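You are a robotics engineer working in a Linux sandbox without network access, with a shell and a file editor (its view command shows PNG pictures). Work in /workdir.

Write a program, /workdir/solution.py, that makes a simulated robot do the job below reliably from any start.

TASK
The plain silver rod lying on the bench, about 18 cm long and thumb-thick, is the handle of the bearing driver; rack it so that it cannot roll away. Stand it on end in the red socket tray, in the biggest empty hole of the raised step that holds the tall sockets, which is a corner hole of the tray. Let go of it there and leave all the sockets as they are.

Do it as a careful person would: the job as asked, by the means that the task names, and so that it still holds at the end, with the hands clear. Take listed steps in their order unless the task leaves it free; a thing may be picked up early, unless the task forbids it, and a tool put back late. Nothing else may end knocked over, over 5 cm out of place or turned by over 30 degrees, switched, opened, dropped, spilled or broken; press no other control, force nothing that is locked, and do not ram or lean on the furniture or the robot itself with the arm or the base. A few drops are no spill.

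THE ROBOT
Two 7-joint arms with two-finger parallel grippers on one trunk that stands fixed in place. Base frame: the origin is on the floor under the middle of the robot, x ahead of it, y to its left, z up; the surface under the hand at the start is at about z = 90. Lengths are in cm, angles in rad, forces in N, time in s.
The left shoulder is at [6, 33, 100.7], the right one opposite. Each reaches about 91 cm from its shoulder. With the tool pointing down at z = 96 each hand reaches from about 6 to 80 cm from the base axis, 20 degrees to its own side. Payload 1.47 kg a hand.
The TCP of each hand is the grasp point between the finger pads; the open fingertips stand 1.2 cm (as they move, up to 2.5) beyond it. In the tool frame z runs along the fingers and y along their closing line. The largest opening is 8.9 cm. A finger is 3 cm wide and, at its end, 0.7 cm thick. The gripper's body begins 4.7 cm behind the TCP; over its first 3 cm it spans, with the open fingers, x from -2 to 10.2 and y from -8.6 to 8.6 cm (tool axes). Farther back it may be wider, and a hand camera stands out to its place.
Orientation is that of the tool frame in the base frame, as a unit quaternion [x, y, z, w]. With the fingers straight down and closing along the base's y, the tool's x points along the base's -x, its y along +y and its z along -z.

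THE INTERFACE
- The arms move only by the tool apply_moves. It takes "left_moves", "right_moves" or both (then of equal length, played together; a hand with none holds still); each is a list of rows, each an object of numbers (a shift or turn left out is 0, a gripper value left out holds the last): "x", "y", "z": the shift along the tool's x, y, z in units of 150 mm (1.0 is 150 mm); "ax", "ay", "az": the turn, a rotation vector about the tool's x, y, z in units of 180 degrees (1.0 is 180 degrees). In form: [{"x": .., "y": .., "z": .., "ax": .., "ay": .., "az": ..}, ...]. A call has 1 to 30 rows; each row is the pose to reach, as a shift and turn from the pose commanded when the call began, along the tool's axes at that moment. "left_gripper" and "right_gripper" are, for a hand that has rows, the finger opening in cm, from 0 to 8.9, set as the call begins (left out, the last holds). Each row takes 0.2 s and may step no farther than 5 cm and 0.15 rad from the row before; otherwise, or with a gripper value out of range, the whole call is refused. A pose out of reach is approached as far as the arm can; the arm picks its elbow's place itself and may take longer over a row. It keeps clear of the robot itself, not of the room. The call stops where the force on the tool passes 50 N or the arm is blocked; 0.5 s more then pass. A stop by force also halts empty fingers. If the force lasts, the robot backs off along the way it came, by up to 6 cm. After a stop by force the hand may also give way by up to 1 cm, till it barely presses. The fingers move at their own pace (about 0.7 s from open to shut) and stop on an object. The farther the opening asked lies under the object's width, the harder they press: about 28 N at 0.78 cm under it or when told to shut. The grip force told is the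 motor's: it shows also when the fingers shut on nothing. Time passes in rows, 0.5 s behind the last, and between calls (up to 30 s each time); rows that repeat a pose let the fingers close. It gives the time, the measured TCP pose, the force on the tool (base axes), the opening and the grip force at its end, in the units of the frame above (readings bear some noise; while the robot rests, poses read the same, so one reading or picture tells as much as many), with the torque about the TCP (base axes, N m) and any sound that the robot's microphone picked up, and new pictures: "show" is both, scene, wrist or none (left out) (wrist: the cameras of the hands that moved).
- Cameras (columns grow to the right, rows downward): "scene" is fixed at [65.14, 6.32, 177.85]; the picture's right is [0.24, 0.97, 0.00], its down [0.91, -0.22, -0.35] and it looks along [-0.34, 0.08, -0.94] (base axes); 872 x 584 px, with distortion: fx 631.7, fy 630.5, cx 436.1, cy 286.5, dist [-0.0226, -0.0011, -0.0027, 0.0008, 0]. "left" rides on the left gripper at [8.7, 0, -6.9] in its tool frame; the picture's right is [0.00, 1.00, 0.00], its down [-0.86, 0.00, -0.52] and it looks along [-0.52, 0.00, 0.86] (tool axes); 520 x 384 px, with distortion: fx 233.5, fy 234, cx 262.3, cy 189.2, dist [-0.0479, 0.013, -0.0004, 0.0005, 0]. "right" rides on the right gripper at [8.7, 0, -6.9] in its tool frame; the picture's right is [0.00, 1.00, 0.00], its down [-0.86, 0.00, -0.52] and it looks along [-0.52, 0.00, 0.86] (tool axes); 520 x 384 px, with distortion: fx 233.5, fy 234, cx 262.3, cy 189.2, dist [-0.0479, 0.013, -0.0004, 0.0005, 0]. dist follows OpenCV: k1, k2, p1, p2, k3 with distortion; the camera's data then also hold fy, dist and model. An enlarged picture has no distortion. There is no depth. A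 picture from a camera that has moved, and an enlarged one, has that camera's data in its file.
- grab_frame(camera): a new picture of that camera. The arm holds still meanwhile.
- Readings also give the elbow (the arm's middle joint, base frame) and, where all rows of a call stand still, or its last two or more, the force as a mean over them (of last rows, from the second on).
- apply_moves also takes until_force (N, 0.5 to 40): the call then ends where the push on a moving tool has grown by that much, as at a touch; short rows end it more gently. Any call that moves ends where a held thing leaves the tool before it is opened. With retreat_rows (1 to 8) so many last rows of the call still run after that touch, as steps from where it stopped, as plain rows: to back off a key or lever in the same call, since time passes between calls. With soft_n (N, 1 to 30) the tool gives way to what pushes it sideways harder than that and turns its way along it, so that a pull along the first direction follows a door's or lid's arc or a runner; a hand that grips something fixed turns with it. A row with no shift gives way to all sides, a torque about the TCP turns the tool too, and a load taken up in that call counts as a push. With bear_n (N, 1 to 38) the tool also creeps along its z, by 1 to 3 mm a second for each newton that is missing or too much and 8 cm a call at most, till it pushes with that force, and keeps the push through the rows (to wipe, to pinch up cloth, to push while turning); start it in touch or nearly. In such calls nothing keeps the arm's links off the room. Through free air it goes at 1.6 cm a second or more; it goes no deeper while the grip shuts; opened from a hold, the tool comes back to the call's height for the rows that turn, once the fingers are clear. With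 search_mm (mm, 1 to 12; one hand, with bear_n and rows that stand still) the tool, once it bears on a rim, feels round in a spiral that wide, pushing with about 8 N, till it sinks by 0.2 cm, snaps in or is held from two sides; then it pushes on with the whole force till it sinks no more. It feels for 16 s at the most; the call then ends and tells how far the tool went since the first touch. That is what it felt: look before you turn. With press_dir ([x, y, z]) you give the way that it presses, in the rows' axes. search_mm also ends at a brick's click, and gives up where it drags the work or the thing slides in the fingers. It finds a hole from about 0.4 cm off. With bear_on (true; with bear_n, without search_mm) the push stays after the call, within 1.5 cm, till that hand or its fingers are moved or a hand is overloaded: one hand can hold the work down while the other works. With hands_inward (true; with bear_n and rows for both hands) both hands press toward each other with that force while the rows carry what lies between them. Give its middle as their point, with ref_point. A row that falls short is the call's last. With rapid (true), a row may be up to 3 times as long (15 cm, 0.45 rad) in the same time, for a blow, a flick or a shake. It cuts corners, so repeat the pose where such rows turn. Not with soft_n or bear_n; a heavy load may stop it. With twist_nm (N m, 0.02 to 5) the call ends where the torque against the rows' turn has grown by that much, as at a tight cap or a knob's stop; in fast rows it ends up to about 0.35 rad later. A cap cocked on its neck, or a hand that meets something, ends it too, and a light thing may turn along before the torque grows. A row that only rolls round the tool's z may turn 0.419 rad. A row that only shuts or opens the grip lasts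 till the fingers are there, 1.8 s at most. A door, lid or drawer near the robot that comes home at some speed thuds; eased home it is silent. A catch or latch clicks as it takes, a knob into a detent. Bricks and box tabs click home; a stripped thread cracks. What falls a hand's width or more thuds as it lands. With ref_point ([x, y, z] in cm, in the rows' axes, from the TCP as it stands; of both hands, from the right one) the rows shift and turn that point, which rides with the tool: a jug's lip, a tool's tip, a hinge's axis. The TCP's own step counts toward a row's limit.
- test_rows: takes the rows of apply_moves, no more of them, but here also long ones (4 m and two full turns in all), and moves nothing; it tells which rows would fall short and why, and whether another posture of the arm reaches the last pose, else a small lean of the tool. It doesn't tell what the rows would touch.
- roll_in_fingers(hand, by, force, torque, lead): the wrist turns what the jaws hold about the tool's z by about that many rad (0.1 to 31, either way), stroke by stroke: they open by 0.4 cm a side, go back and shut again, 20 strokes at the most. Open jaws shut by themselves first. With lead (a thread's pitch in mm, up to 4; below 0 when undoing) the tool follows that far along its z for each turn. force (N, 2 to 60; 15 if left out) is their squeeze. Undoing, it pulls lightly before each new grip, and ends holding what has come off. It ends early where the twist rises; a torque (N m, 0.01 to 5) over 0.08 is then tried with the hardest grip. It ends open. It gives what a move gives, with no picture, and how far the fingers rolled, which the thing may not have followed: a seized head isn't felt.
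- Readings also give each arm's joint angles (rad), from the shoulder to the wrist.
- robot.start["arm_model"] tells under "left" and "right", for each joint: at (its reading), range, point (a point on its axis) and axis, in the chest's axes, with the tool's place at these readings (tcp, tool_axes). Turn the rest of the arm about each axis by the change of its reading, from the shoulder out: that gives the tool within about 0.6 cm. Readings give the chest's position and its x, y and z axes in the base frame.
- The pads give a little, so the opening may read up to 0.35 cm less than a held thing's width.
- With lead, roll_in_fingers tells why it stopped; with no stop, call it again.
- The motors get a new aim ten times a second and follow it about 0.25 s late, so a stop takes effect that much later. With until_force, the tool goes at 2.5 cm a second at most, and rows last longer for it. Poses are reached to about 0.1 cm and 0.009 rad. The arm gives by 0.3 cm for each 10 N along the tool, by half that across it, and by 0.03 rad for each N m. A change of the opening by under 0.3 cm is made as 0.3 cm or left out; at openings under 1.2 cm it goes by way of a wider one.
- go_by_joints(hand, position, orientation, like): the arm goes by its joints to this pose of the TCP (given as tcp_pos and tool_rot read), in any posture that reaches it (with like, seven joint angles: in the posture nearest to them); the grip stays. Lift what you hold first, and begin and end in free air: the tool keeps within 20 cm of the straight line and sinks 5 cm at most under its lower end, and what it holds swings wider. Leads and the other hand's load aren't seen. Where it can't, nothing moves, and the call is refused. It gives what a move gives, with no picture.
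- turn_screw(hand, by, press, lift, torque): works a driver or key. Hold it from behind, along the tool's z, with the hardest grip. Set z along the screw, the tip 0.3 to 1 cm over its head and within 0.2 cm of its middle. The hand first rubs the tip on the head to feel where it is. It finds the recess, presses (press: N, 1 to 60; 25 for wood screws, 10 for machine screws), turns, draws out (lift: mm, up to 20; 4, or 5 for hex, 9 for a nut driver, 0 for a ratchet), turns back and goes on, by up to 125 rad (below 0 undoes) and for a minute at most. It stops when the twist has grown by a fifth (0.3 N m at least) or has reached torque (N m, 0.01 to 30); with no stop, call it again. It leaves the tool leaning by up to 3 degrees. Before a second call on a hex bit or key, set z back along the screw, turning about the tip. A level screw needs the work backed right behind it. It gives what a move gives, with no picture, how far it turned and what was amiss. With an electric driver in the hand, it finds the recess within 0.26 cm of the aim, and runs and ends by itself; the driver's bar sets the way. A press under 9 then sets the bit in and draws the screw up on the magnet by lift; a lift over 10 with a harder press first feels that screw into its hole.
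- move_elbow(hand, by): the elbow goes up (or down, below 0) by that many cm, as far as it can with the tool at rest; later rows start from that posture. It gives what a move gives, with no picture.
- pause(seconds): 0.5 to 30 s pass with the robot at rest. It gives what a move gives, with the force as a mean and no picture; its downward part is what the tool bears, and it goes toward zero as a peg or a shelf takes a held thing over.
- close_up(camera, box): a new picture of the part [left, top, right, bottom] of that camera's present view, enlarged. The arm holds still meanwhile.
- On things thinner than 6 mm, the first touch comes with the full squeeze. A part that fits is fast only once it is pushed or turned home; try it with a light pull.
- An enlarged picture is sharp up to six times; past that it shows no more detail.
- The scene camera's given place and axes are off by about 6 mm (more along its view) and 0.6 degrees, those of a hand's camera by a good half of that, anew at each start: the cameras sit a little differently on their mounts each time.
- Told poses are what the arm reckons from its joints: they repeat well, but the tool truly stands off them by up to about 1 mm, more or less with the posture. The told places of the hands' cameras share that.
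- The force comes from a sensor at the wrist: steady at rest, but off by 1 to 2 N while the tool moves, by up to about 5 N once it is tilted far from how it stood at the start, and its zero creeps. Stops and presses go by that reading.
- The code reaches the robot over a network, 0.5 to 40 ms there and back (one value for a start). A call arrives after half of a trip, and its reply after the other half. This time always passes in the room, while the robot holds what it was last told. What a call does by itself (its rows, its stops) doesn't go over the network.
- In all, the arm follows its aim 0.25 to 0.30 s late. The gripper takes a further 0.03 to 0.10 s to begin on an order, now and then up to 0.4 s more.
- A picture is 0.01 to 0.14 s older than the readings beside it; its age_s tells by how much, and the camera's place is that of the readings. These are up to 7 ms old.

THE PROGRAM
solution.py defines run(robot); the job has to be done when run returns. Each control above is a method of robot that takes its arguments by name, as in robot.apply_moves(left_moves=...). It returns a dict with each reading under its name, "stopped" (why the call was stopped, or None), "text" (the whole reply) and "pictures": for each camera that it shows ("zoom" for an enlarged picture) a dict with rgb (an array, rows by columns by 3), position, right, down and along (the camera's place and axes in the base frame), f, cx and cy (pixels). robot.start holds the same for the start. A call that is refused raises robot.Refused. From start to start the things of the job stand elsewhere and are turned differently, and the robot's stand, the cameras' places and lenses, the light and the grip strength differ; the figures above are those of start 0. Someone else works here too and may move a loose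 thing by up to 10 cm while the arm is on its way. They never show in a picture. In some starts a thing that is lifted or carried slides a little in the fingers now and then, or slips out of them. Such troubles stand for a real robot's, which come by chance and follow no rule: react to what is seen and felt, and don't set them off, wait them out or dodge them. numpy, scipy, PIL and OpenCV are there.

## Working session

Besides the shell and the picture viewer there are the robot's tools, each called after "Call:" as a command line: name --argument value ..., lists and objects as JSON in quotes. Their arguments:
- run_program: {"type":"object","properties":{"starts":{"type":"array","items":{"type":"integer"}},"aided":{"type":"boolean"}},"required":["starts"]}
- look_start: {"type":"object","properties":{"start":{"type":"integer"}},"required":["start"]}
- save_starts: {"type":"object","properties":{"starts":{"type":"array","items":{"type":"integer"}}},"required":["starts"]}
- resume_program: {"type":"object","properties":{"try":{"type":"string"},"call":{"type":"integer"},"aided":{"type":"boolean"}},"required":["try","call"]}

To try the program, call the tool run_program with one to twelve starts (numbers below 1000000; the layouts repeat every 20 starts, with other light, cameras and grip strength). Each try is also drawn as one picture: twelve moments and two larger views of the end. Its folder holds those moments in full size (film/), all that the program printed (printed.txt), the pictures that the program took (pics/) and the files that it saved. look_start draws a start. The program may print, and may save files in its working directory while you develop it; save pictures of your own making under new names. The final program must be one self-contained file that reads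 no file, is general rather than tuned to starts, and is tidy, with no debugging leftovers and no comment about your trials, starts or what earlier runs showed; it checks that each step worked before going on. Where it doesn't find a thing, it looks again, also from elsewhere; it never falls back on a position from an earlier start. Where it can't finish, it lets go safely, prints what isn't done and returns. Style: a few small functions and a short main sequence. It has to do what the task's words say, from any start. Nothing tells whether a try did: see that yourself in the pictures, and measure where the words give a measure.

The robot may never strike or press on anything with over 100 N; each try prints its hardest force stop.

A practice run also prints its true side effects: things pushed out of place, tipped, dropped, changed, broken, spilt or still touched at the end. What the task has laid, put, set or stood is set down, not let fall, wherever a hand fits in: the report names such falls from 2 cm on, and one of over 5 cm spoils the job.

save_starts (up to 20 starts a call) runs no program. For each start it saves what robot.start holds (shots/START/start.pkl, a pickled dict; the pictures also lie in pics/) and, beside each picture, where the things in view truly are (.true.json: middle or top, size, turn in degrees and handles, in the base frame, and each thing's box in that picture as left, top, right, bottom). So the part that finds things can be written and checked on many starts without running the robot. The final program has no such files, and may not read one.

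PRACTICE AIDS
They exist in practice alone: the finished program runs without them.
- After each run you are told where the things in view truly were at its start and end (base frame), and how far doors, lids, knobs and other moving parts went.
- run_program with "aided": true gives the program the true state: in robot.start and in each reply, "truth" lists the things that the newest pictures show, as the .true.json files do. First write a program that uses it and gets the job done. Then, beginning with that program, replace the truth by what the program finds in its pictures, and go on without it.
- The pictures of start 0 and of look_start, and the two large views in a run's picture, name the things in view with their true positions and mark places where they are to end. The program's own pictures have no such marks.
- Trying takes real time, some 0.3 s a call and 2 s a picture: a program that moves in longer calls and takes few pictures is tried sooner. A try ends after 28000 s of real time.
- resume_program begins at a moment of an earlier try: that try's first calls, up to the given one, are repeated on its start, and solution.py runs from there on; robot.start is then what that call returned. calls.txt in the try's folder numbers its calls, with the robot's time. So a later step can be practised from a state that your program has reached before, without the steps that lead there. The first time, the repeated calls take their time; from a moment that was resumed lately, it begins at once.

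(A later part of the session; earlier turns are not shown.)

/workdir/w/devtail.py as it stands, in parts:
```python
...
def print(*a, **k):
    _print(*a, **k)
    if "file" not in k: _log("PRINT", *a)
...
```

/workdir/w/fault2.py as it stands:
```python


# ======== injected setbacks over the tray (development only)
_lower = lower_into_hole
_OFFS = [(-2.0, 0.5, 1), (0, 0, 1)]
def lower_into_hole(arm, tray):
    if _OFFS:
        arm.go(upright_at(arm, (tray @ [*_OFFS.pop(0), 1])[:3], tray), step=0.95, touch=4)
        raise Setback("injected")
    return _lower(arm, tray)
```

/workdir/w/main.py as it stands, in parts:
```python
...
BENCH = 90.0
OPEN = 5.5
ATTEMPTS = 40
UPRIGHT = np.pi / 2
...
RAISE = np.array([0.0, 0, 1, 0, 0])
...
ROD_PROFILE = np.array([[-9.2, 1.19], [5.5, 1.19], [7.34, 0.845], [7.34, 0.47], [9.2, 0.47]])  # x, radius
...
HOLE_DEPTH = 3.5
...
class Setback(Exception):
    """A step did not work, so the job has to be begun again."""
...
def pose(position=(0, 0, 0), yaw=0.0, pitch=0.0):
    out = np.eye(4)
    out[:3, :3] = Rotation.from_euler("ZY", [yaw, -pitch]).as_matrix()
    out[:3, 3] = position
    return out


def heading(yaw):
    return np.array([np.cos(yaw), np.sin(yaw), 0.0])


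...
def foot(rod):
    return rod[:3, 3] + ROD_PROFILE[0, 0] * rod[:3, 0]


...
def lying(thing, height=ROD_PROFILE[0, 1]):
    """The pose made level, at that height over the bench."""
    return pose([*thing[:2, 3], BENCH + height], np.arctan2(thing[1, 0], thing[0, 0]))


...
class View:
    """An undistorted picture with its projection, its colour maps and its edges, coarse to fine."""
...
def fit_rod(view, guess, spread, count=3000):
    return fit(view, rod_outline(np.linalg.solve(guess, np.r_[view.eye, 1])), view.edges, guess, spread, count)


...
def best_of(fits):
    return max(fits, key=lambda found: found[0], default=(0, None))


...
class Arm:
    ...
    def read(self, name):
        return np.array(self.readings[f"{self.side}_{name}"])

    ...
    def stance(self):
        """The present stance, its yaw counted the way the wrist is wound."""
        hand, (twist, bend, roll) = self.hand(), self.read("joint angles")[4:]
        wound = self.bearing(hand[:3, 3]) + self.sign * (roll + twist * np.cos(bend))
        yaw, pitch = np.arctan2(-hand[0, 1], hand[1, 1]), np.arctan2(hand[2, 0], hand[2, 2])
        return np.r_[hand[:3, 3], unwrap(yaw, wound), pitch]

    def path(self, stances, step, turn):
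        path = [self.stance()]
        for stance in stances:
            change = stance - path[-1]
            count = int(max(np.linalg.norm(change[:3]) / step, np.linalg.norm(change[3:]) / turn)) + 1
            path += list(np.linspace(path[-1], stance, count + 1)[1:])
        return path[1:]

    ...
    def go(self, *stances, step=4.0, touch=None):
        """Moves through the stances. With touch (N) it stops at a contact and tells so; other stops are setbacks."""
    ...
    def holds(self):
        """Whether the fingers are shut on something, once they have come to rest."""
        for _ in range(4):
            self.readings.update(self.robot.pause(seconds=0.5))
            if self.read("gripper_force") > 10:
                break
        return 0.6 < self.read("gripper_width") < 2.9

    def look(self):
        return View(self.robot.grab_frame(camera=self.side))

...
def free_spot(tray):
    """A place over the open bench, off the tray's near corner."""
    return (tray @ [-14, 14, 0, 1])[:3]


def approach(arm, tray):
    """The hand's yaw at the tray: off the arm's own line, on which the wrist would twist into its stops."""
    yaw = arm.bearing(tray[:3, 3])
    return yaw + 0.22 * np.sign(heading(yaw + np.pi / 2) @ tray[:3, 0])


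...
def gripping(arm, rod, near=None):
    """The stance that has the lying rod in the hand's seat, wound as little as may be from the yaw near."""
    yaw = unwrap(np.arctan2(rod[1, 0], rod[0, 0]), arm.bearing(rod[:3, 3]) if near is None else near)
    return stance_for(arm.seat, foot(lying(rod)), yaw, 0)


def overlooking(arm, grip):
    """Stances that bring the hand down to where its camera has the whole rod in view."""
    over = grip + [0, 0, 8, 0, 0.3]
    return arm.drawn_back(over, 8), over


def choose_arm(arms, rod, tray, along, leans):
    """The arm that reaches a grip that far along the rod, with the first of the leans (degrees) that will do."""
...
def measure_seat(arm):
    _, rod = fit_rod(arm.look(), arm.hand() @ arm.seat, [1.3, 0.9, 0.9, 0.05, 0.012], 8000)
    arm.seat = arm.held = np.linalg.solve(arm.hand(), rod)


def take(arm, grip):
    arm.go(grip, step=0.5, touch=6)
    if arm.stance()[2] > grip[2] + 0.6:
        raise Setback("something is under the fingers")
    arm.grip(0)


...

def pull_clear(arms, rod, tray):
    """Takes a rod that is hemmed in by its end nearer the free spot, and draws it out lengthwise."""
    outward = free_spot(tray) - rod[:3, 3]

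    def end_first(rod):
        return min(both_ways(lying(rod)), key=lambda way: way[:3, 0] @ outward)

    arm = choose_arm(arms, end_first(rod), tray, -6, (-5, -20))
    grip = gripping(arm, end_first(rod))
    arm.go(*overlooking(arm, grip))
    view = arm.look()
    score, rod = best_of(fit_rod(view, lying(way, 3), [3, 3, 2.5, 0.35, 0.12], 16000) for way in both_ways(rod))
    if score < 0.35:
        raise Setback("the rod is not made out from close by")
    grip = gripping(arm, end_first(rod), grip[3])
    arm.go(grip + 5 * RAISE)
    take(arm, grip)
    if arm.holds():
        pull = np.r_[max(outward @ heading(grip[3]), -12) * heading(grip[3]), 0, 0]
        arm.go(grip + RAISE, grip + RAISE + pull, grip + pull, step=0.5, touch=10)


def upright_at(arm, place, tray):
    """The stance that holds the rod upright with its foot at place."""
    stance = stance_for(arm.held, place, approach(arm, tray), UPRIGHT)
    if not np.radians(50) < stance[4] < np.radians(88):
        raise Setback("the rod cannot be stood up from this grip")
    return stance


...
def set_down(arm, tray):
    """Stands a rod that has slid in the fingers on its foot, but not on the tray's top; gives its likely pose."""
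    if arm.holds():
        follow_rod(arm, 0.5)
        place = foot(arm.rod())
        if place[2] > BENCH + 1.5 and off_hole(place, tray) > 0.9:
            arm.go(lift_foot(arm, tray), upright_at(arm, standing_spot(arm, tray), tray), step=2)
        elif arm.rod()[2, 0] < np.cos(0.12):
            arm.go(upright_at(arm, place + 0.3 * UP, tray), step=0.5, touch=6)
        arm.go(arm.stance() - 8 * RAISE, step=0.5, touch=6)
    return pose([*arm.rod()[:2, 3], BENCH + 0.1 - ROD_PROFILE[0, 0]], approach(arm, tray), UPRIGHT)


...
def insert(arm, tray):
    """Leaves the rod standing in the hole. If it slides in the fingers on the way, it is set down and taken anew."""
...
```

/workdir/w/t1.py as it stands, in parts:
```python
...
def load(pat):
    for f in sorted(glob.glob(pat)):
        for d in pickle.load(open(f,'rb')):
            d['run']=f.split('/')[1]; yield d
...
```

```bash
cd /workdir; python3 - <<'E'
s=open('w/main.py').read()
def rep(a,b):
    global s
    assert s.count(a)==1,(a,s.count(a)); s=s.replace(a,b)
rep("[1.3, 0.9, 0.9, 0.05, 0.012], 8000)","[1.3, 0.9, 2.2, 0.05, 0.012], 12000)")
rep("""    return pose([*arm.rod()[:2, 3], BENCH + 0.1 - ROD_PROFILE[0, 0]], approach(arm, tray), UPRIGHT)""",
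"""    height = tray[2, 3] - HOLE_DEPTH - ROD_PROFILE[0, 0]
    return pose([*arm.rod()[:2, 3], height], approach(arm, tray), UPRIGHT)""")
rep('''def take(arm, grip):
    arm.go(grip, step=0.5, touch=6)
    if arm.stance()[2] > grip[2] + 0.6:
        raise Setback("something is under the fingers")
    arm.grip(0)''','''def take(arm, grip, slack=0.6):
    """Feels its way to the grip and shuts the fingers, unless a touch keeps them higher by more than slack."""
    if arm.go(grip, step=0.5, touch=6):
        if arm.stance()[2] > grip[2] + slack:
            raise Setback("something is under the fingers")
        arm.go(arm.stance() + 0.3 * RAISE)
    arm.grip(0)''')
a=s.index("def pull_clear"); b=s.index("def upright_at")
s=s[:a]+'''def pull_clear(arms, rod, tray):
    """Takes a rod that lies between or on other things by its end nearer the free spot, and draws it out."""
    outward = free_spot(tray) - rod[:3, 3]

    def end_first(rod):
        return min(both_ways(rod), key=lambda way: way[:3, 0] @ outward)

    arm = choose_arm(arms, end_first(rod), tray, -6, (-5, -20))
    grip = gripping(arm, end_first(rod))
    arm.go(*overlooking(arm, grip + 2 * RAISE))
    view = arm.look()
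    score, rod = best_of(fit_rod(view, lying(way, height), [4, 4, 2, 0.35, 0.2], 24000)
                         for way in both_ways(rod) for height in (2.5, 6))
    if score < 0.35:
        raise Setback("the rod is not made out from close by")
    rod = end_first(rod)
    grip, aloft = gripping(arm, rod, grip[3]), max((rod @ [-6, 0, 0, 1])[2] - lying(rod)[2, 3], 0)
    arm.go(grip + (aloft + 4) * RAISE)
    take(arm, grip, aloft + 0.6)
    if arm.holds():
        lifted = arm.stance() + RAISE
        pull = np.r_[max(outward @ heading(grip[3]), -12) * heading(grip[3]), 0, 0]
        arm.go(lifted, lifted + pull, grip + pull, step=0.5, touch=10)


'''+s[b:]
open('w/main.py','w').write(s)
E
cat > w/tmp_f.py <<'E'
import pickle, glob, numpy as np, sys
sys.path.insert(0,'w'); import main as M
for f in sorted(glob.glob('runs/*/data.pkl')):
    if int(f[5:8])<22: continue
    D=pickle.load(open(f,'rb')); k=0
    for d in D:
        w=d.get('where',[])
        if 'measure_seat' in w and 'pick' in w and d['rod'] and k<3:
            k+=1
            g=d['fits'][0][1]; v=M.View(d); o=[]
            for sp,n in (([1.3,.9,.9,.05,.012],8000),([1.3,.9,2.2,.05,.012],12000)):
                sc,rod=M.fit_rod(v,g,sp,n); o.append((sc,rod))
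            print(f[5:-9],d['n'],'%.2f %.2f'%(o[0][0],o[1][0]),'diff %.2f'%np.linalg.norm(M.foot(o[0][1])-M.foot(o[1][1])),end=' | ')
E
python3 w/tmp_f.py; sed -n 68,74p runs/034_start1/calls.txt; cat w/topple.py; cat w/main.py w/devtail.py | sed 's/^ATTEMPTS = 40/ATTEMPTS = 6/' > solution.py
```

```text
033_start10804 19 0.54 0.55 diff 0.05 | 033_start2012 17 0.56 0.56 diff 0.01 | 033_start20905 18 0.58 0.57 diff 0.02 | 033_start20905 37 0.57 0.58 diff 0.03 | 033_start20905 56 0.60 0.59 diff 0.02 | 033_start31002 17 0.51 0.51 diff 0.02 | 033_start31002 35 0.56 0.56 diff 0.02 | 033_start31002 132 0.40 0.40 diff 0.03 | 033_start422 19 0.50 0.50 diff 0.02 | 033_start422 39 0.56 0.56 diff 0.03 | 033_start422 60 0.68 0.68 diff 0.02 | 033_start826 42 0.64 0.64 diff 0.01 | 034_start1 19 0.58 0.58 diff 0.01 | 034_start12 39 0.59 0.60 diff 0.03 | 034_start6 17 0.56 0.55 diff 0.04 | 68 110.5 s pause
69 111.2 s apply_moves
70 115.6 s apply_moves
71 115.6 s grab_frame
72 120.7 s grab_frame
73 122.0 s close_up
74 122.6 s close_up


# ======== forced topples (development only)
_insert = insert
def insert(arm, tray):
    if not TOPPLES: return _insert(arm, tray)
    x, y, deg = TOPPLES.pop(0); _log("FAULT topple", x, y, deg)
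    place = np.r_[(tray @ [x, y, 0, 1])[:2], BENCH + 0.7]; yaw = np.arctan2(tray[1, 0], tray[0, 0]) + np.radians(deg)
    arm.go(stance_for(arm.held, place + 4 * UP, yaw, UPRIGHT), stance_for(arm.held, place, yaw, np.radians(76)), step=2)
    arm.grip(8); arm.go(arm.stance() + np.r_[6 * UP - 6 * heading(yaw), 0, 0]); arm.grip(OPEN)
    raise Setback("forced topple")
```

Call:
resume_program --try "034_start1" --call 70 --aided true

```text
start 1: the program ran to its end; ended at 333 s after 167 calls; force stops 0; side effects: none; picture: runs/035_start1/film.png
truly, at the start (base frame, cm): driver handle middle [53.0, 3.6, 91.2], turned 105.0 degrees; red tray back row 1 hole top [72.7, 2.3, 90.4], turned -105.0 degrees; short socket middle [70.4, 8.4, 91.7], turned -107.0 degrees; short socket middle [69.9, 6.4, 91.7], turned -131.0 degrees; short socket middle [71.0, 10.5, 91.7], turned -139.0 degrees; short socket middle [69.3, 4.4, 91.7], turned -111.0 degrees; short socket middle [71.8, 12.6, 91.8], turned -35.0 degrees; short socket middle [72.5, 15.0, 91.8], turned -109.0 degrees; short socket middle [73.3, 17.6, 91.8], turned -105.0 degrees
truly, at the end (base frame, cm): driver handle middle [72.6, 2.2, 99.6], turned -17.0 degrees; red tray back row 1 hole top [72.7, 2.3, 90.4], turned -105.0 degrees
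truly, parts that move: tester hex turns from 0 (shut) to 60 (open) degrees: 0 at the start, 0 to 0 on the way, 0 at the end; red peak pointer turns from 0 (shut) to 62 (open) degrees: 0 at the start, 0 to 0 on the way, 0 at the end
Setback: the rod is out of reach.
Setback: something is under the fingers.
Setback: the rod is no longer where it was seen.
Setback: the rod cannot be stood up from this grip.
Done: the rod stands in the corner hole of the red tray.
```

```bash
cd /workdir; grep -vE "test |search|close_up|fit_tray|_gripper': 5.5" runs/035_start1/log.txt | sed -E "s/stopped in row ([0-9]+) \((left|right) hand\): the (force on the tool changed|held thing left)[^[]*/STOP\1 \3 /; s/ +/ /g" | awk '/grab_frame/{sc=($0~/scene/)} !(sc && /fit_rod/)' | cut -c1-160 | sed -n 1,110p
```

```text
 0.0 #1 grab_frame {'camera': 'scene'} ([79.5, 5.4, 96.2], 25.0, 47)
 0.0 #2 grab_frame {'camera': 'scene'} ([79.5, 5.4, 96.2], 25.0, 47)
 128.1 #6 left 8 {} [45.0, 18.02, 121.93] F [0.0, 0.1, 0.3] q [-0.3 1. 0.6] w 5.43 0.0 [79.5, 5.4, 96.2] 
 128.1 #7 grab_frame {'camera': 'left'} ([79.5, 5.4, 96.2], 25.0, 47)
 128.1 fit_rod 0.47 [82.28 2.72 91.32] yaw 16.5 rise 0.0 moved [-0.44 0.17 0.13]
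 128.1 fit_rod 0.41 [83.81 1.95 89.41] yaw -162.7 rise 0.0 moved [-0.83 0.98 -1.78]
 133.3 #10 left 9 {} [32.05, 45.01, 119.94] F [0.1, -0.1, 0.1] q [-0.2 1.9 0.3] w 5.43 0.0 [79.5, 5.4, 96.2] 
 133.3 #27 grab_frame {'camera': 'scene'} ([79.5, 5.4, 96.2], 25.0, 47)
 139.5 #31 left 8 {} [44.98, 18.15, 122.11] F [-0.1, 0.0, 0.2] q [-0.3 1. 0.6] w 5.43 0.1 [79.5, 5.4, 96.2] 
 139.5 #32 grab_frame {'camera': 'left'} ([79.5, 5.4, 96.2], 25.0, 47)
 139.5 fit_rod 0.46 [82.8 2.35 90.49] yaw 16.6 rise 0.0 moved [-0.04 -0.32 -0.7 ]
 139.5 fit_rod 0.40 [83.82 1.92 89.38] yaw -162.6 rise 0.0 moved [-0.83 1. -1.81]
 139.5 fit_rod 0.39 [24.68 14.79 93.18] yaw 89.9 rise 0.0 moved [-1.01 0.12 1.99]
 139.5 fit_rod 0.34 [24.63 12.83 93.06] yaw -89.7 rise 0.0 moved [ 2.97 -0.17 1.87]
 139.5 fit_rod 0.33 [23.92 24.18 91.77] yaw 90.0 rise 0.0 moved [-0.92 0.88 0.58]
 139.5 fit_rod 0.38 [24.5 23.53 92.87] yaw -89.6 rise 0.0 moved [ 1.57 -0.3 1.68]
 145.6 #37 left 9 {} [32.02, 44.95, 119.97] F [-0.4, -0.2, 0.1] q [-0.2 1.9 0.3] w 5.43 0.0 [79.5, 5.4, 96.2] 
 150.2 #46 right 19 {} [76.48, 1.11, 102.92] F [0.4, -0.2, -0.7] q [-0.4 0.7 0.4] w 5.49 0.0 [79.5, 5.4, 96.2] 
 150.2 #47 grab_frame {'camera': 'right'} ([79.5, 5.4, 96.2], 25.0, 47)
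 150.2 fit_rod 0.44 [78.3 5.72 93.47] yaw 27.9 rise -10.7 moved [-2.97 4. 0.97]
 150.2 fit_rod 0.54 [78.93 5.33 95.58] yaw 24.0 rise -5.4 moved [-2.48 3.45 -0.42]
 150.2 fit_rod 0.50 [78.85 5.48 94.5 ] yaw -153.2 rise 1.0 moved [ 2.51 -3.62 2. ]
 150.2 fit_rod 0.50 [78.85 5.48 94.51] yaw -153.2 rise 1.2 moved [ 2.51 -3.61 -1.49]
 152.3 #48 right 3 {} [73.48, 2.77, 101.84] F [-0.1, -0.1, -0.1] q [-0.3 1.3 0.1] w 5.49 0.1 [79.5, 5.4, 96.2] 
 155.7 #49 right 18 {'until_force': 6} [73.44, 2.83, 96.28] F [-0.6, -0.4, 1.2] q [-0.3 1. 0.2] w 5.49 0.3 STOP14 force on the tool changed [79.5, 5.4, 96.2] 
 156.5 #50 right 1 {} [73.43, 2.94, 96.47] F [0.0, 0.2, -0.1] q [-0.3 1.1 0.2] w 5.49 0.0 [79.5, 5.4, 96.2] 
 157.6 #51 right 1 {'right_gripper': 0} [73.5, 2.81, 96.6] F [1.3, -1.2, 0.4] q [-0.3 1.1 0.2] w 2.31 20.6 [79.5, 5.5, 96.2] 
 164.0 #53 right 24 {'until_force': 10} [63.84, -1.36, 97.55] F [-0.4, 0.3, -1.4] q [-0.2 0.8 0.2] w 2.31 20.8 [69.8, 1.3, 97.1] 
 167.2 #54 right 13 {'until_force': 10} [62.45, -1.97, 93.95] F [-0.2, 0.9, 1.2] q [-0.2 0.7 0.2] w 2.31 21.0 STOP13 force on the tool changed [68.2, 0.7, 94.3]
 167.2 PRINT Setback: the rod is out of reach.
 172.1 #56 right 17 {} [32.02, -44.87, 120.07] F [-0.3, 0.4, -0.1] q [-0.1 1.8 0.1] w 5.49 0.0 [67.2, 2.3, 93.6] 
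 172.1 #57 grab_frame {'camera': 'scene'} ([67.2, 2.3, 93.6], 32.0, 115)
 172.1 #58 grab_frame {'camera': 'scene'} ([67.2, 2.3, 93.6], 32.0, 115)
 181.7 #69 left 17 {} [67.57, 2.75, 100.89] F [-0.1, 0.0, 0.0] q [-0.8 1.2 1.5] w 5.43 0.1 [67.2, 2.3, 93.6] 
 181.7 #70 grab_frame {'camera': 'left'} ([67.2, 2.3, 93.6], 32.0, 115)
 181.7 fit_rod 0.45 [66.43 2.11 90.49] yaw 32.5 rise 0.0 moved [-0.4 0.12 -0.7 ]
 184.3 #71 left 5 {'until_force': 6} [67.38, 2.71, 96.52] F [0.3, 0.5, 0.4] q [-0.5 1.2 1.3] w 5.43 0.1 [67.2, 2.3, 93.6] 
 184.3 #72 grab_frame {'camera': 'left'} ([67.2, 2.3, 93.6], 32.0, 115)
 184.3 fit_rod 0.52 [66.17 1.44 90.54] yaw 29.8 rise 0.3 moved [-0.58 -0.43 -0.65]
 184.3 fit_rod 0.42 [66.71 1.95 91.77] yaw -151.0 rise 0.1 moved [-0.15 0.29 0.58]
 186.2 #73 left 8 {'until_force': 6} [67.24, 2.42, 95.5] F [-1.5, 0.5, 1.3] q [-0.5 1.2 1.3] w 5.43 0.2 STOP6 force on the tool changed [67.2, 2.3, 93.6] 
 191.0 #75 left 17 {} [31.81, 45.0, 120.02] F [-0.4, 0.2, 0.1] q [-0.1 1.8 0.2] w 5.43 0.1 [67.2, 2.3, 93.6] 
 191.0 #76 grab_frame {'camera': 'scene'} ([67.2, 2.3, 93.6], 32.0, 115)
 198.3 #81 left 17 {} [61.87, -1.32, 102.86] F [0.0, 0.2, 0.2] q [-0.6 1.4 1.5] w 5.43 0.0 [67.2, 2.3, 93.6] 
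 198.3 #82 grab_frame {'camera': 'left'} ([67.2, 2.3, 93.6], 32.0, 115)
 198.3 fit_rod 0.48 [67.69 2.91 92.43] yaw 32.8 rise -6.5 moved [ 1.1 0.05 -0.07]
 198.3 fit_rod 0.47 [67.67 2.52 94.58] yaw 36.5 rise -15.4 moved [ 0.85 -0.26 -1.42]
 198.3 fit_rod 0.50 [66.93 2.33 92.07] yaw -147.9 rise -3.8 moved [-0.14 -0.01 -0.43]
 198.3 fit_rod 0.41 [66.53 1.98 94. ] yaw -149.8 rise -18.8 moved [ 0.39 0.04 -2. ]
 201.6 #83 left 3 {} [61.9, -0.92, 97.51] F [0.0, 0.1, 0.1] q [-0.4 1.4 1.3] w 5.43 0.1 [67.2, 2.3, 93.6] 
 204.3 #84 left 10 {'until_force': 6} [61.81, -0.87, 92.96] F [0.0, 0.1, 0.2] q [-0.4 1.2 1.3] w 5.43 0.1 [67.2, 2.3, 93.6] 
 206.2 #85 left 1 {'left_gripper': 0} [61.87, -0.86, 92.94] F [-0.4, -1.2, 2.2] q [-0.4 1.2 1.3] w 2.37 20.7 [67.2, 2.5, 93.7] 
 212.6 #87 left 24 {'until_force': 10} [53.3, -6.28, 93.8] F [-0.1, 0.3, -2.0] q [-0.4 1.2 1.5] w 2.37 21.0 [58.6, -2.9, 94.5] 
 214.5 #88 left 7 {'until_force': 10} [51.67, -7.13, 92.92] F [-0.1, 0.2, -1.6] q [-0.4 1.2 1.5] w 2.37 20.6 [57.0, -3.8, 93.6] 
 214.5 PRINT Setback: something is under the fingers.
 219.8 #90 left 18 {} [32.02, 45.13, 119.93] F [-0.1, 0.1, 0.1] q [-0.1 1.8 0.1] w 5.49 0.1 [57.2, -3.6, 91.2] 
 219.8 #91 grab_frame {'camera': 'scene'} ([57.2, -3.6, 91.2], 33.0, 105)
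 219.8 #92 grab_frame {'camera': 'scene'} ([57.2, -3.6, 91.2], 33.0, 105)
 228.4 #96 right 15 {} [57.84, -3.07, 100.94] F [-0.4, -0.3, 1.0] q [-0.1 1.3 -0. ] w 5.49 0.0 [57.2, -3.6, 91.2] 
 228.4 #97 grab_frame {'camera': 'right'} ([57.2, -3.6, 91.2], 33.0, 105)
 228.4 fit_rod 0.61 [57.09 -3.54 91.65] yaw 32.5 rise 0.0 moved [0.13 0. 0.46]
 230.9 #98 right 5 {'until_force': 6} [57.9, -2.98, 96.48] F [-0.2, 0.1, 0.3] q [-0.2 1.7 0. ] w 5.49 0.0 [68.8, -3.7, 91.2] 
 230.9 #99 grab_frame {'camera': 'right'} ([68.8, -3.7, 91.2], 18.0, 55)
 230.9 fit_rod 0.14 [56.23 -3.37 91.8 ] yaw 35.3 rise -0.8 moved [-0.63 0.6 0.61]
 230.9 fit_rod 0.05 [57.98 -2.15 90.29] yaw -144.1 rise 0.8 moved [-1.5 -0.69 -0.9 ]
 235.7 #101 right 16 {} [31.9, -44.9, 120.19] F [0.1, 0.5, -0.4] q [-0.1 1.8 0.1] w 5.49 0.1 [68.8, -3.7, 91.2] 
 240.4 #103 right 20 {} [56.15, -4.27, 100.65] F [-0.4, 0.2, 0.5] q [-0. 1.4 3.1] w 5.49 0.1 [68.8, -3.7, 91.2] 
 240.4 #104 grab_frame {'camera': 'right'} ([68.8, -3.7, 91.2], 18.0, 55)
 240.4 fit_rod 0.16 [60.2 -5.03 91.26] yaw -152.3 rise 0.0 moved [-1.85 3. 0.07]
 243.4 #105 right 6 {'until_force': 6} [59.27, -5.54, 96.33] F [-0.5, -0.1, 0.0] q [0.1 0.8 3.1] w 5.49 0.0 [68.8, -3.7, 91.2] 
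 243.4 #106 grab_frame {'camera': 'right'} ([68.8, -3.7, 91.2], 18.0, 55)
 243.4 fit_rod 0.15 [60.28 -5.74 90.42] yaw -151.1 rise -1.1 moved [ 0.26 0.66 -0.77]
 243.4 fit_rod 0.12 [59.75 -6.23 91.98] yaw 24.8 rise 0.8 moved [-0.96 -0.85 0.79]
 249.4 #108 right 22 {} [31.98, -45.06, 119.93] F [-0.5, -0.1, -0.1] q [ 0.2 1.8 -0.2] w 5.49 0.1 [68.8, -3.7, 91.2] 
 249.4 #109 grab_frame {'camera': 'scene'} ([68.8, -3.7, 91.2], 18.0, 55)
 249.4 PRINT Setback: the rod is no longer where it was seen.
 249.4 #111 grab_frame {'camera': 'scene'} ([68.8, -3.7, 91.2], 18.0, 55)
 249.4 #112 grab_frame {'camera': 'scene'} ([68.8, -3.7, 91.2], 18.0, 55)
 260.1 #119 right 17 {} [69.21, -3.35, 100.6] F [0.0, -0.2, 0.2] q [ 0.6 1. -0.2] w 5.49 0.0 [68.8, -3.7, 91.2] 
 260.1 #120 grab_frame {'camera': 'right'} ([68.8, -3.7, 91.2], 18.0, 55)
 260.1 fit_rod 0.54 [68.61 -3.74 91.62] yaw 17.0 rise 0.0 moved [ 0.19 -0.04 0.43]
 262.4 #121 right 5 {'until_force': 6} [69.61, -3.47, 96.49] F [-0.3, -0.1, -0.1] q [ 0.6 1.5 -0.1] w 5.49 0.0 [68.8, -3.7, 91.2] 
 262.4 #122 grab_frame {'camera': 'right'} ([68.8, -3.7, 91.2], 18.0, 55)
 262.4 fit_rod 0.66 [68.74 -3.69 91.49] yaw 16.8 rise -1.0 moved [0.14 0.01 0.3 ]
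 262.4 fit_rod 0.47 [68.78 -3.74 90.4 ] yaw -165.6 rise 1.1 moved [-0.17 0.05 -0.79]
 264.8 #123 right 8 {'until_force': 6} [69.67, -3.41, 92.87] F [-0.4, 0.1, 0.3] q [ 0.6 1.4 -0.1] w 5.49 0.0 [68.8, -3.7, 91.2] 
 266.0 #124 right 1 {'right_gripper': 0} [69.68, -3.42, 92.89] F [-0.5, 0.0, 0.4] q [ 0.6 1.4 -0.1] w 2.4 20.8 [68.8, -3.7, 91.2] 
 266.0 #125 grab_frame {'camera': 'right'} ([68.8, -3.7, 91.2], 17.0, 55)
 266.0 fit_rod 0.63 [68.75 -3.67 91.56] yaw 16.6 rise -0.6 moved [0.05 0.03 0.41]
 267.3 #127 grab_frame {'camera': 'right'} ([68.8, -3.7, 91.2], 17.0, 55)
 267.3 fit_rod 0.63 [68.74 -3.67 91.53] yaw 16.4 rise -0.9 moved [-0.01 -0.01 -0.02]
 267.3 follow 0.37 0.63 0.40 0.40 0.36 0.31 held [-1.08 0.02 -1.27] -5.6 foot [59.92 -6.26 91.67] rise -0.9
 271.2 #128 right 15 {} [54.7, -7.68, 97.76] F [-0.1, -0.1, -1.3] q [ 0.3 0.7 -0.5] w 2.37 21.1 [54.4, -7.9, 95.9] 
 272.2 #130 grab_frame {'camera': 'right'} ([54.4, -8.0, 95.9], 41.0, 56)
 272.2 fit_rod 0.55 [54.27 -8.02 96.12] yaw 40.4 rise 15.3 moved [ 0.03 0.04 -0.06]
 272.2 follow 0.34 0.55 0.36 0.35 0.39 0.38 held [-1.05 0.07 -1.34] -5.4 foot [ 47.51 -13.77 93.7 ] rise 15.3
 274.1 #131 right 4 {} [55.21, -7.41, 95.86] F [-0.2, 0.3, -1.2] q [ 0.5 1. -0.6] w 2.37 21.6 [54.6, -7.9, 94.1] 
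 277.3 #133 right 13 {'until_force': 6} [55.21, -7.33, 92.78] F [-0.6, 0.2, -1.0] q [ 0.5 0.9 -0.6] w 2.31 20.9 STOP5 force on the tool changed [54.6, -7.8, 91.
 277.3 PRINT Setback: the rod cannot be stood up from this grip.
 281.8 #135 right 15 {} [31.99, -45.06, 119.82] F [0.1, -0.1, 1.0] q [-0.5 2. 0.7] w 5.49 0.1 [54.7, -7.9, 91.2] 
 281.8 #136 grab_frame {'camera': 'scene'} ([54.7, -7.9, 91.2], 41.0, 55)
 281.8 #137 grab_frame {'camera': 'scene'} ([54.7, -7.9, 91.2], 41.0, 55)
 289.1 #140 right 14 {} [55.18, -7.27, 100.82] F [-0.7, 0.2, 0.3] q [ 0.4 1.3 -0.5] w 5.49 0.0 [54.7, -7.9, 91.2] 
 289.1 #141 grab_frame {'camera': 'right'} ([54.7, -7.9, 91.2], 41.0, 55)
 289.1 fit_rod 0.58 [54.64 -7.91 91.56] yaw 40.0 rise 0.0 moved [ 0.07 -0.2 0.37]
 291.7 #142 right 5 {'until_force': 6} [55.49, -7.26, 96.55] F [-0.4, 0.3, 0.2] q [ 0.4 1.7 -0.5] w 5.49 0.1 [54.7, -7.9, 91.2] 
 291.7 #143 grab_frame {'camera': 'right'} ([54.7, -7.9, 91.2], 41.0, 55)
 291.7 fit_rod 0.71 [54.7 -7.83 91.48] yaw 40.1 rise -0.9 moved [0.09 0.02 0.29]
 291.7 fit_rod 0.52 [53.48 -8.85 91.44] yaw -139.9 rise -0.5 moved [ 1.49 -0.03 0.25]
 294.1 #144 right 8 {'until_force': 6} [55.43, -7.17, 92.88] F [-0.3, 0.1, 0.5] q [ 0.5 1.6 -0.5] w 5.49 0.2 [54.7, -7.9, 91.2] 
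```

View /workdir/runs/035_start1/film.png

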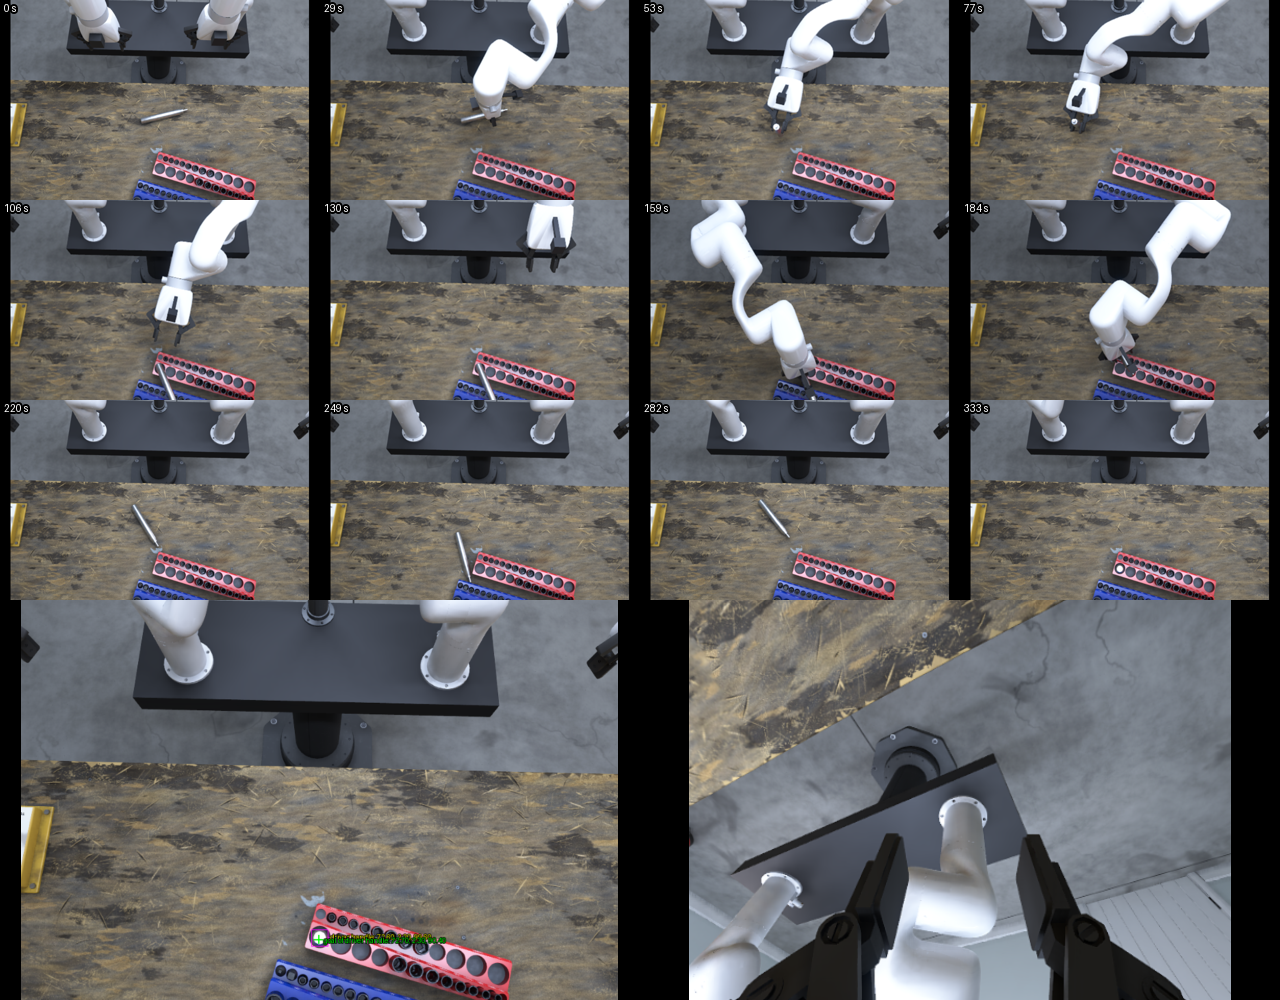

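```bash
cd /workdir; cat w/main.py w/devtail.py w/fault2.py | sed 's/^ATTEMPTS = 40/ATTEMPTS = 8/' > solution.py
```

```text
(no output)
```

Call:
run_program --starts '[1,10,16,5]' --aided true

```text
start 1: the program ran to its end; ended at 109 s after 62 calls; force stops 0; side effects: none; picture: runs/036_start1/film.png
truly, at the start (base frame, cm): driver handle middle [53.0, 3.6, 91.2], turned 105.0 degrees; red tray back row 1 hole top [72.7, 2.3, 90.4], turned -105.0 degrees; short socket middle [70.4, 8.4, 91.7], turned -107.0 degrees; short socket middle [69.9, 6.4, 91.7], turned -131.0 degrees; short socket middle [71.0, 10.5, 91.7], turned -139.0 degrees; short socket middle [69.3, 4.4, 91.7], turned -111.0 degrees; short socket middle [71.8, 12.6, 91.8], turned -35.0 degrees; short socket middle [72.5, 15.0, 91.8], turned -109.0 degrees; short socket middle [73.3, 17.6, 91.8], turned -105.0 degrees
truly, at the end (base frame, cm): driver handle middle [72.4, 2.4, 99.6], turned -33.0 degrees; red tray back row 1 hole top [72.7, 2.3, 90.4], turned -105.0 degrees
truly, parts that move: tester hex turns from 0 (shut) to 60 (open) degrees: 0 at the start, 0 to 0 on the way, 0 at the end; red peak pointer turns from 0 (shut) to 62 (open) degrees: 0 at the start, 0 to 0 on the way, 0 at the end
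Setting the rod down: injected.
Setting the rod down: injected.
Done: the rod stands in the corner hole of the red tray.

start 10: the program ran to its end; ended at 116 s after 59 calls; force stops 0; side effects: none; picture: runs/036_start10/film.png
truly, at the start (base frame, cm): driver handle middle [46.5, -22.8, 91.2], turned -5.0 degrees; red tray back row 1 hole top [72.7, 7.3, 90.4], turned -105.0 degrees; short socket middle [69.3, 9.4, 91.7], turned -111.0 degrees; short socket middle [69.9, 11.4, 91.7], turned -131.0 degrees; short socket middle [70.4, 13.4, 91.7], turned -107.0 degrees; short socket middle [71.0, 15.5, 91.7], turned -139.0 degrees; short socket middle [71.8, 17.6, 91.8], turned -35.0 degrees; tester hex middle [55.2, -53.9, 95.0], turned to 0.0 degrees (shut 0.0, open 60.0); short socket middle [72.5, 20.0, 91.8], turned -109.0 degrees
truly, at the end (base frame, cm): driver handle middle [72.7, 7.3, 99.6], turned -5.0 degrees; red tray back row 1 hole top [72.7, 7.3, 90.4], turned -105.0 degrees; tester hex middle [55.2, -53.9, 95.0], turned to 0.0 degrees (shut 0.0, open 60.0); red peak pointer middle [59.8, -51.7, 94.6], turned to 0.0 degrees (shut 0.0, open 62.0)
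truly, parts that move: tester hex turns from 0 (shut) to 60 (open) degrees: 0 at the start, 0 to 0 on the way, 0 at the end; red peak pointer turns from 0 (shut) to 62 (open) degrees: 0 at the start, 0 to 0 on the way, 0 at the end
Setting the rod down: injected.
Setting the rod down: injected.
Done: the rod stands in the corner hole of the red tray.

start 16: the program ran to its end; ended at 438 s after 273 calls; force stops 0; side effects: none; picture: runs/036_start16/film.png
truly, at the start (base frame, cm): driver handle middle [35.2, -30.4, 91.2], turned -139.0 degrees; red tray back row 1 hole top [62.7, 7.3, 90.4], turned -105.0 degrees; short socket middle [59.3, 9.4, 91.7], turned -111.0 degrees; short socket middle [59.9, 11.4, 91.7], turned -131.0 degrees; short socket middle [60.4, 13.4, 91.7], turned -107.0 degrees; short socket middle [61.0, 15.5, 91.7], turned -139.0 degrees; short socket middle [61.8, 17.6, 91.8], turned -35.0 degrees; short socket middle [62.5, 20.0, 91.8], turned -109.0 degrees; small drive adapter middle [68.7, 0.5, 91.7], turned -64.0 degrees; large drive adapter middle [69.3, 2.6, 92.2], turned -62.0 degrees; short socket middle [63.3, 22.6, 91.8], turned -105.0 degrees; short socket middle [70.1, 4.5, 91.7], turned -152.0 degrees; short socket middle [70.6, 6.5, 91.7], turned 16.0 degrees; deep socket middle [66.9, 20.8, 93.5], turned -85.0 degrees; short socket middle [71.2, 8.7, 91.7], turned 66.0 degrees; short socket middle [64.1, 25.4, 91.8], turned -103.0 degrees
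truly, at the end (base frame, cm): driver handle middle [66.4, 6.3, 91.2], turned 74.0 degrees; red tray back row 1 hole top [62.7, 7.3, 90.4], turned -105.0 degrees; tester hex middle [45.3, -53.8, 95.0], turned to 0.0 degrees (shut 0.0, open 60.0); red peak pointer middle [49.8, -51.7, 94.6], turned to 0.0 degrees (shut 0.0, open 62.0)
truly, parts that move: tester hex turns from 0 (shut) to 60 (open) degrees: 0 at the start, 0 to 0 on the way, 0 at the end; red peak pointer turns from 0 (shut) to 62 (open) degrees: 0 at the start, 0 to 0 on the way, 0 at the end
Setback: stopped in row 9 (right hand): the held thing left the tool; the commanded pose is now the measured one.
Setting the rod down: injected.
Setting the rod down: injected.
Setback: the rod is not seen standing.
Setback: something is under the fingers.
Setback: something is under the fingers.
Setback: something is under the fingers.
Setback: something is under the fingers.
Setback: something is under the fingers.
Setback: something is under the fingers.
Not done: the rod has not been stood in the red tray.

start 5: the program ran to its end; ended at 234 s after 151 calls; force stops 0; side effects: none; picture: runs/036_start5/film.png
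truly, at the start (base frame, cm): driver handle middle [45.1, -4.5, 91.2], turned -87.0 degrees; red tray back row 1 hole top [67.7, 12.3, 90.4], turned -105.0 degrees; short socket middle [64.3, 14.4, 91.7], turned -111.0 degrees; short socket middle [64.9, 16.4, 91.7], turned -131.0 degrees; short socket middle [65.4, 18.4, 91.7], turned -107.0 degrees; short socket middle [66.0, 20.5, 91.7], turned -139.0 degrees; short socket middle [66.8, 22.6, 91.8], turned -35.0 degrees; short socket middle [67.5, 25.0, 91.8], turned -109.0 degrees; short socket middle [68.3, 27.6, 91.8], turned -105.0 degrees; short socket middle [69.1, 30.4, 91.8], turned -103.0 degrees; deep socket middle [71.9, 25.8, 93.5], turned -85.0 degrees; socket tray middle [70.4, 28.2, 91.9], turned -105.0 degrees; deep socket middle [72.8, 28.5, 93.5], turned -113.0 degrees
truly, at the end (base frame, cm): driver handle middle [67.7, 12.5, 99.6], turned -19.0 degrees; red tray back row 1 hole top [67.7, 12.3, 90.4], turned -105.0 degrees; tester hex middle [50.3, -48.8, 95.0], turned to 0.0 degrees (shut 0.0, open 60.0); red peak pointer middle [54.8, -46.7, 94.6], turned to 0.0 degrees (shut 0.0, open 62.0)
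truly, parts that move: tester hex turns from 0 (shut) to 60 (open) degrees: 0 at the start, 0 to 0 on the way, 0 at the end; red peak pointer turns from 0 (shut) to 62 (open) degrees: 0 at the start, 0 to 0 on the way, 0 at the end
Setback: stopped in row 8 (right hand): the held thing left the tool; the commanded pose is now the measured one.
Setback: stopped in row 22 (right hand): the held thing left the tool; the commanded pose is now the measured one.
Setback: stopped in row 5 (left hand): the held thing left the tool; the commanded pose is now the measured one.
Setting the rod down: the rod sits badly in the fingers.
Setting the rod down: the rod sits badly in the fingers.
Setting the rod down: injected.
solution.py:684: RuntimeWarning: invalid value encountered in arcsin
  _log("      ", kind, "%.2f" % score, np.round(P[:3, 3], 2), "yaw %.1f rise %.1f" % (np.degrees(np.arctan2(P[1, 0], P[0, 0])), np.degrees(np.arcsin(P[2, 0]))), "moved", np.round(np.linalg.solve(guess, P)[:3, 3], 2))
Setting the rod down: injected.
Done: the rod stands in the corner hole of the red tray.
```

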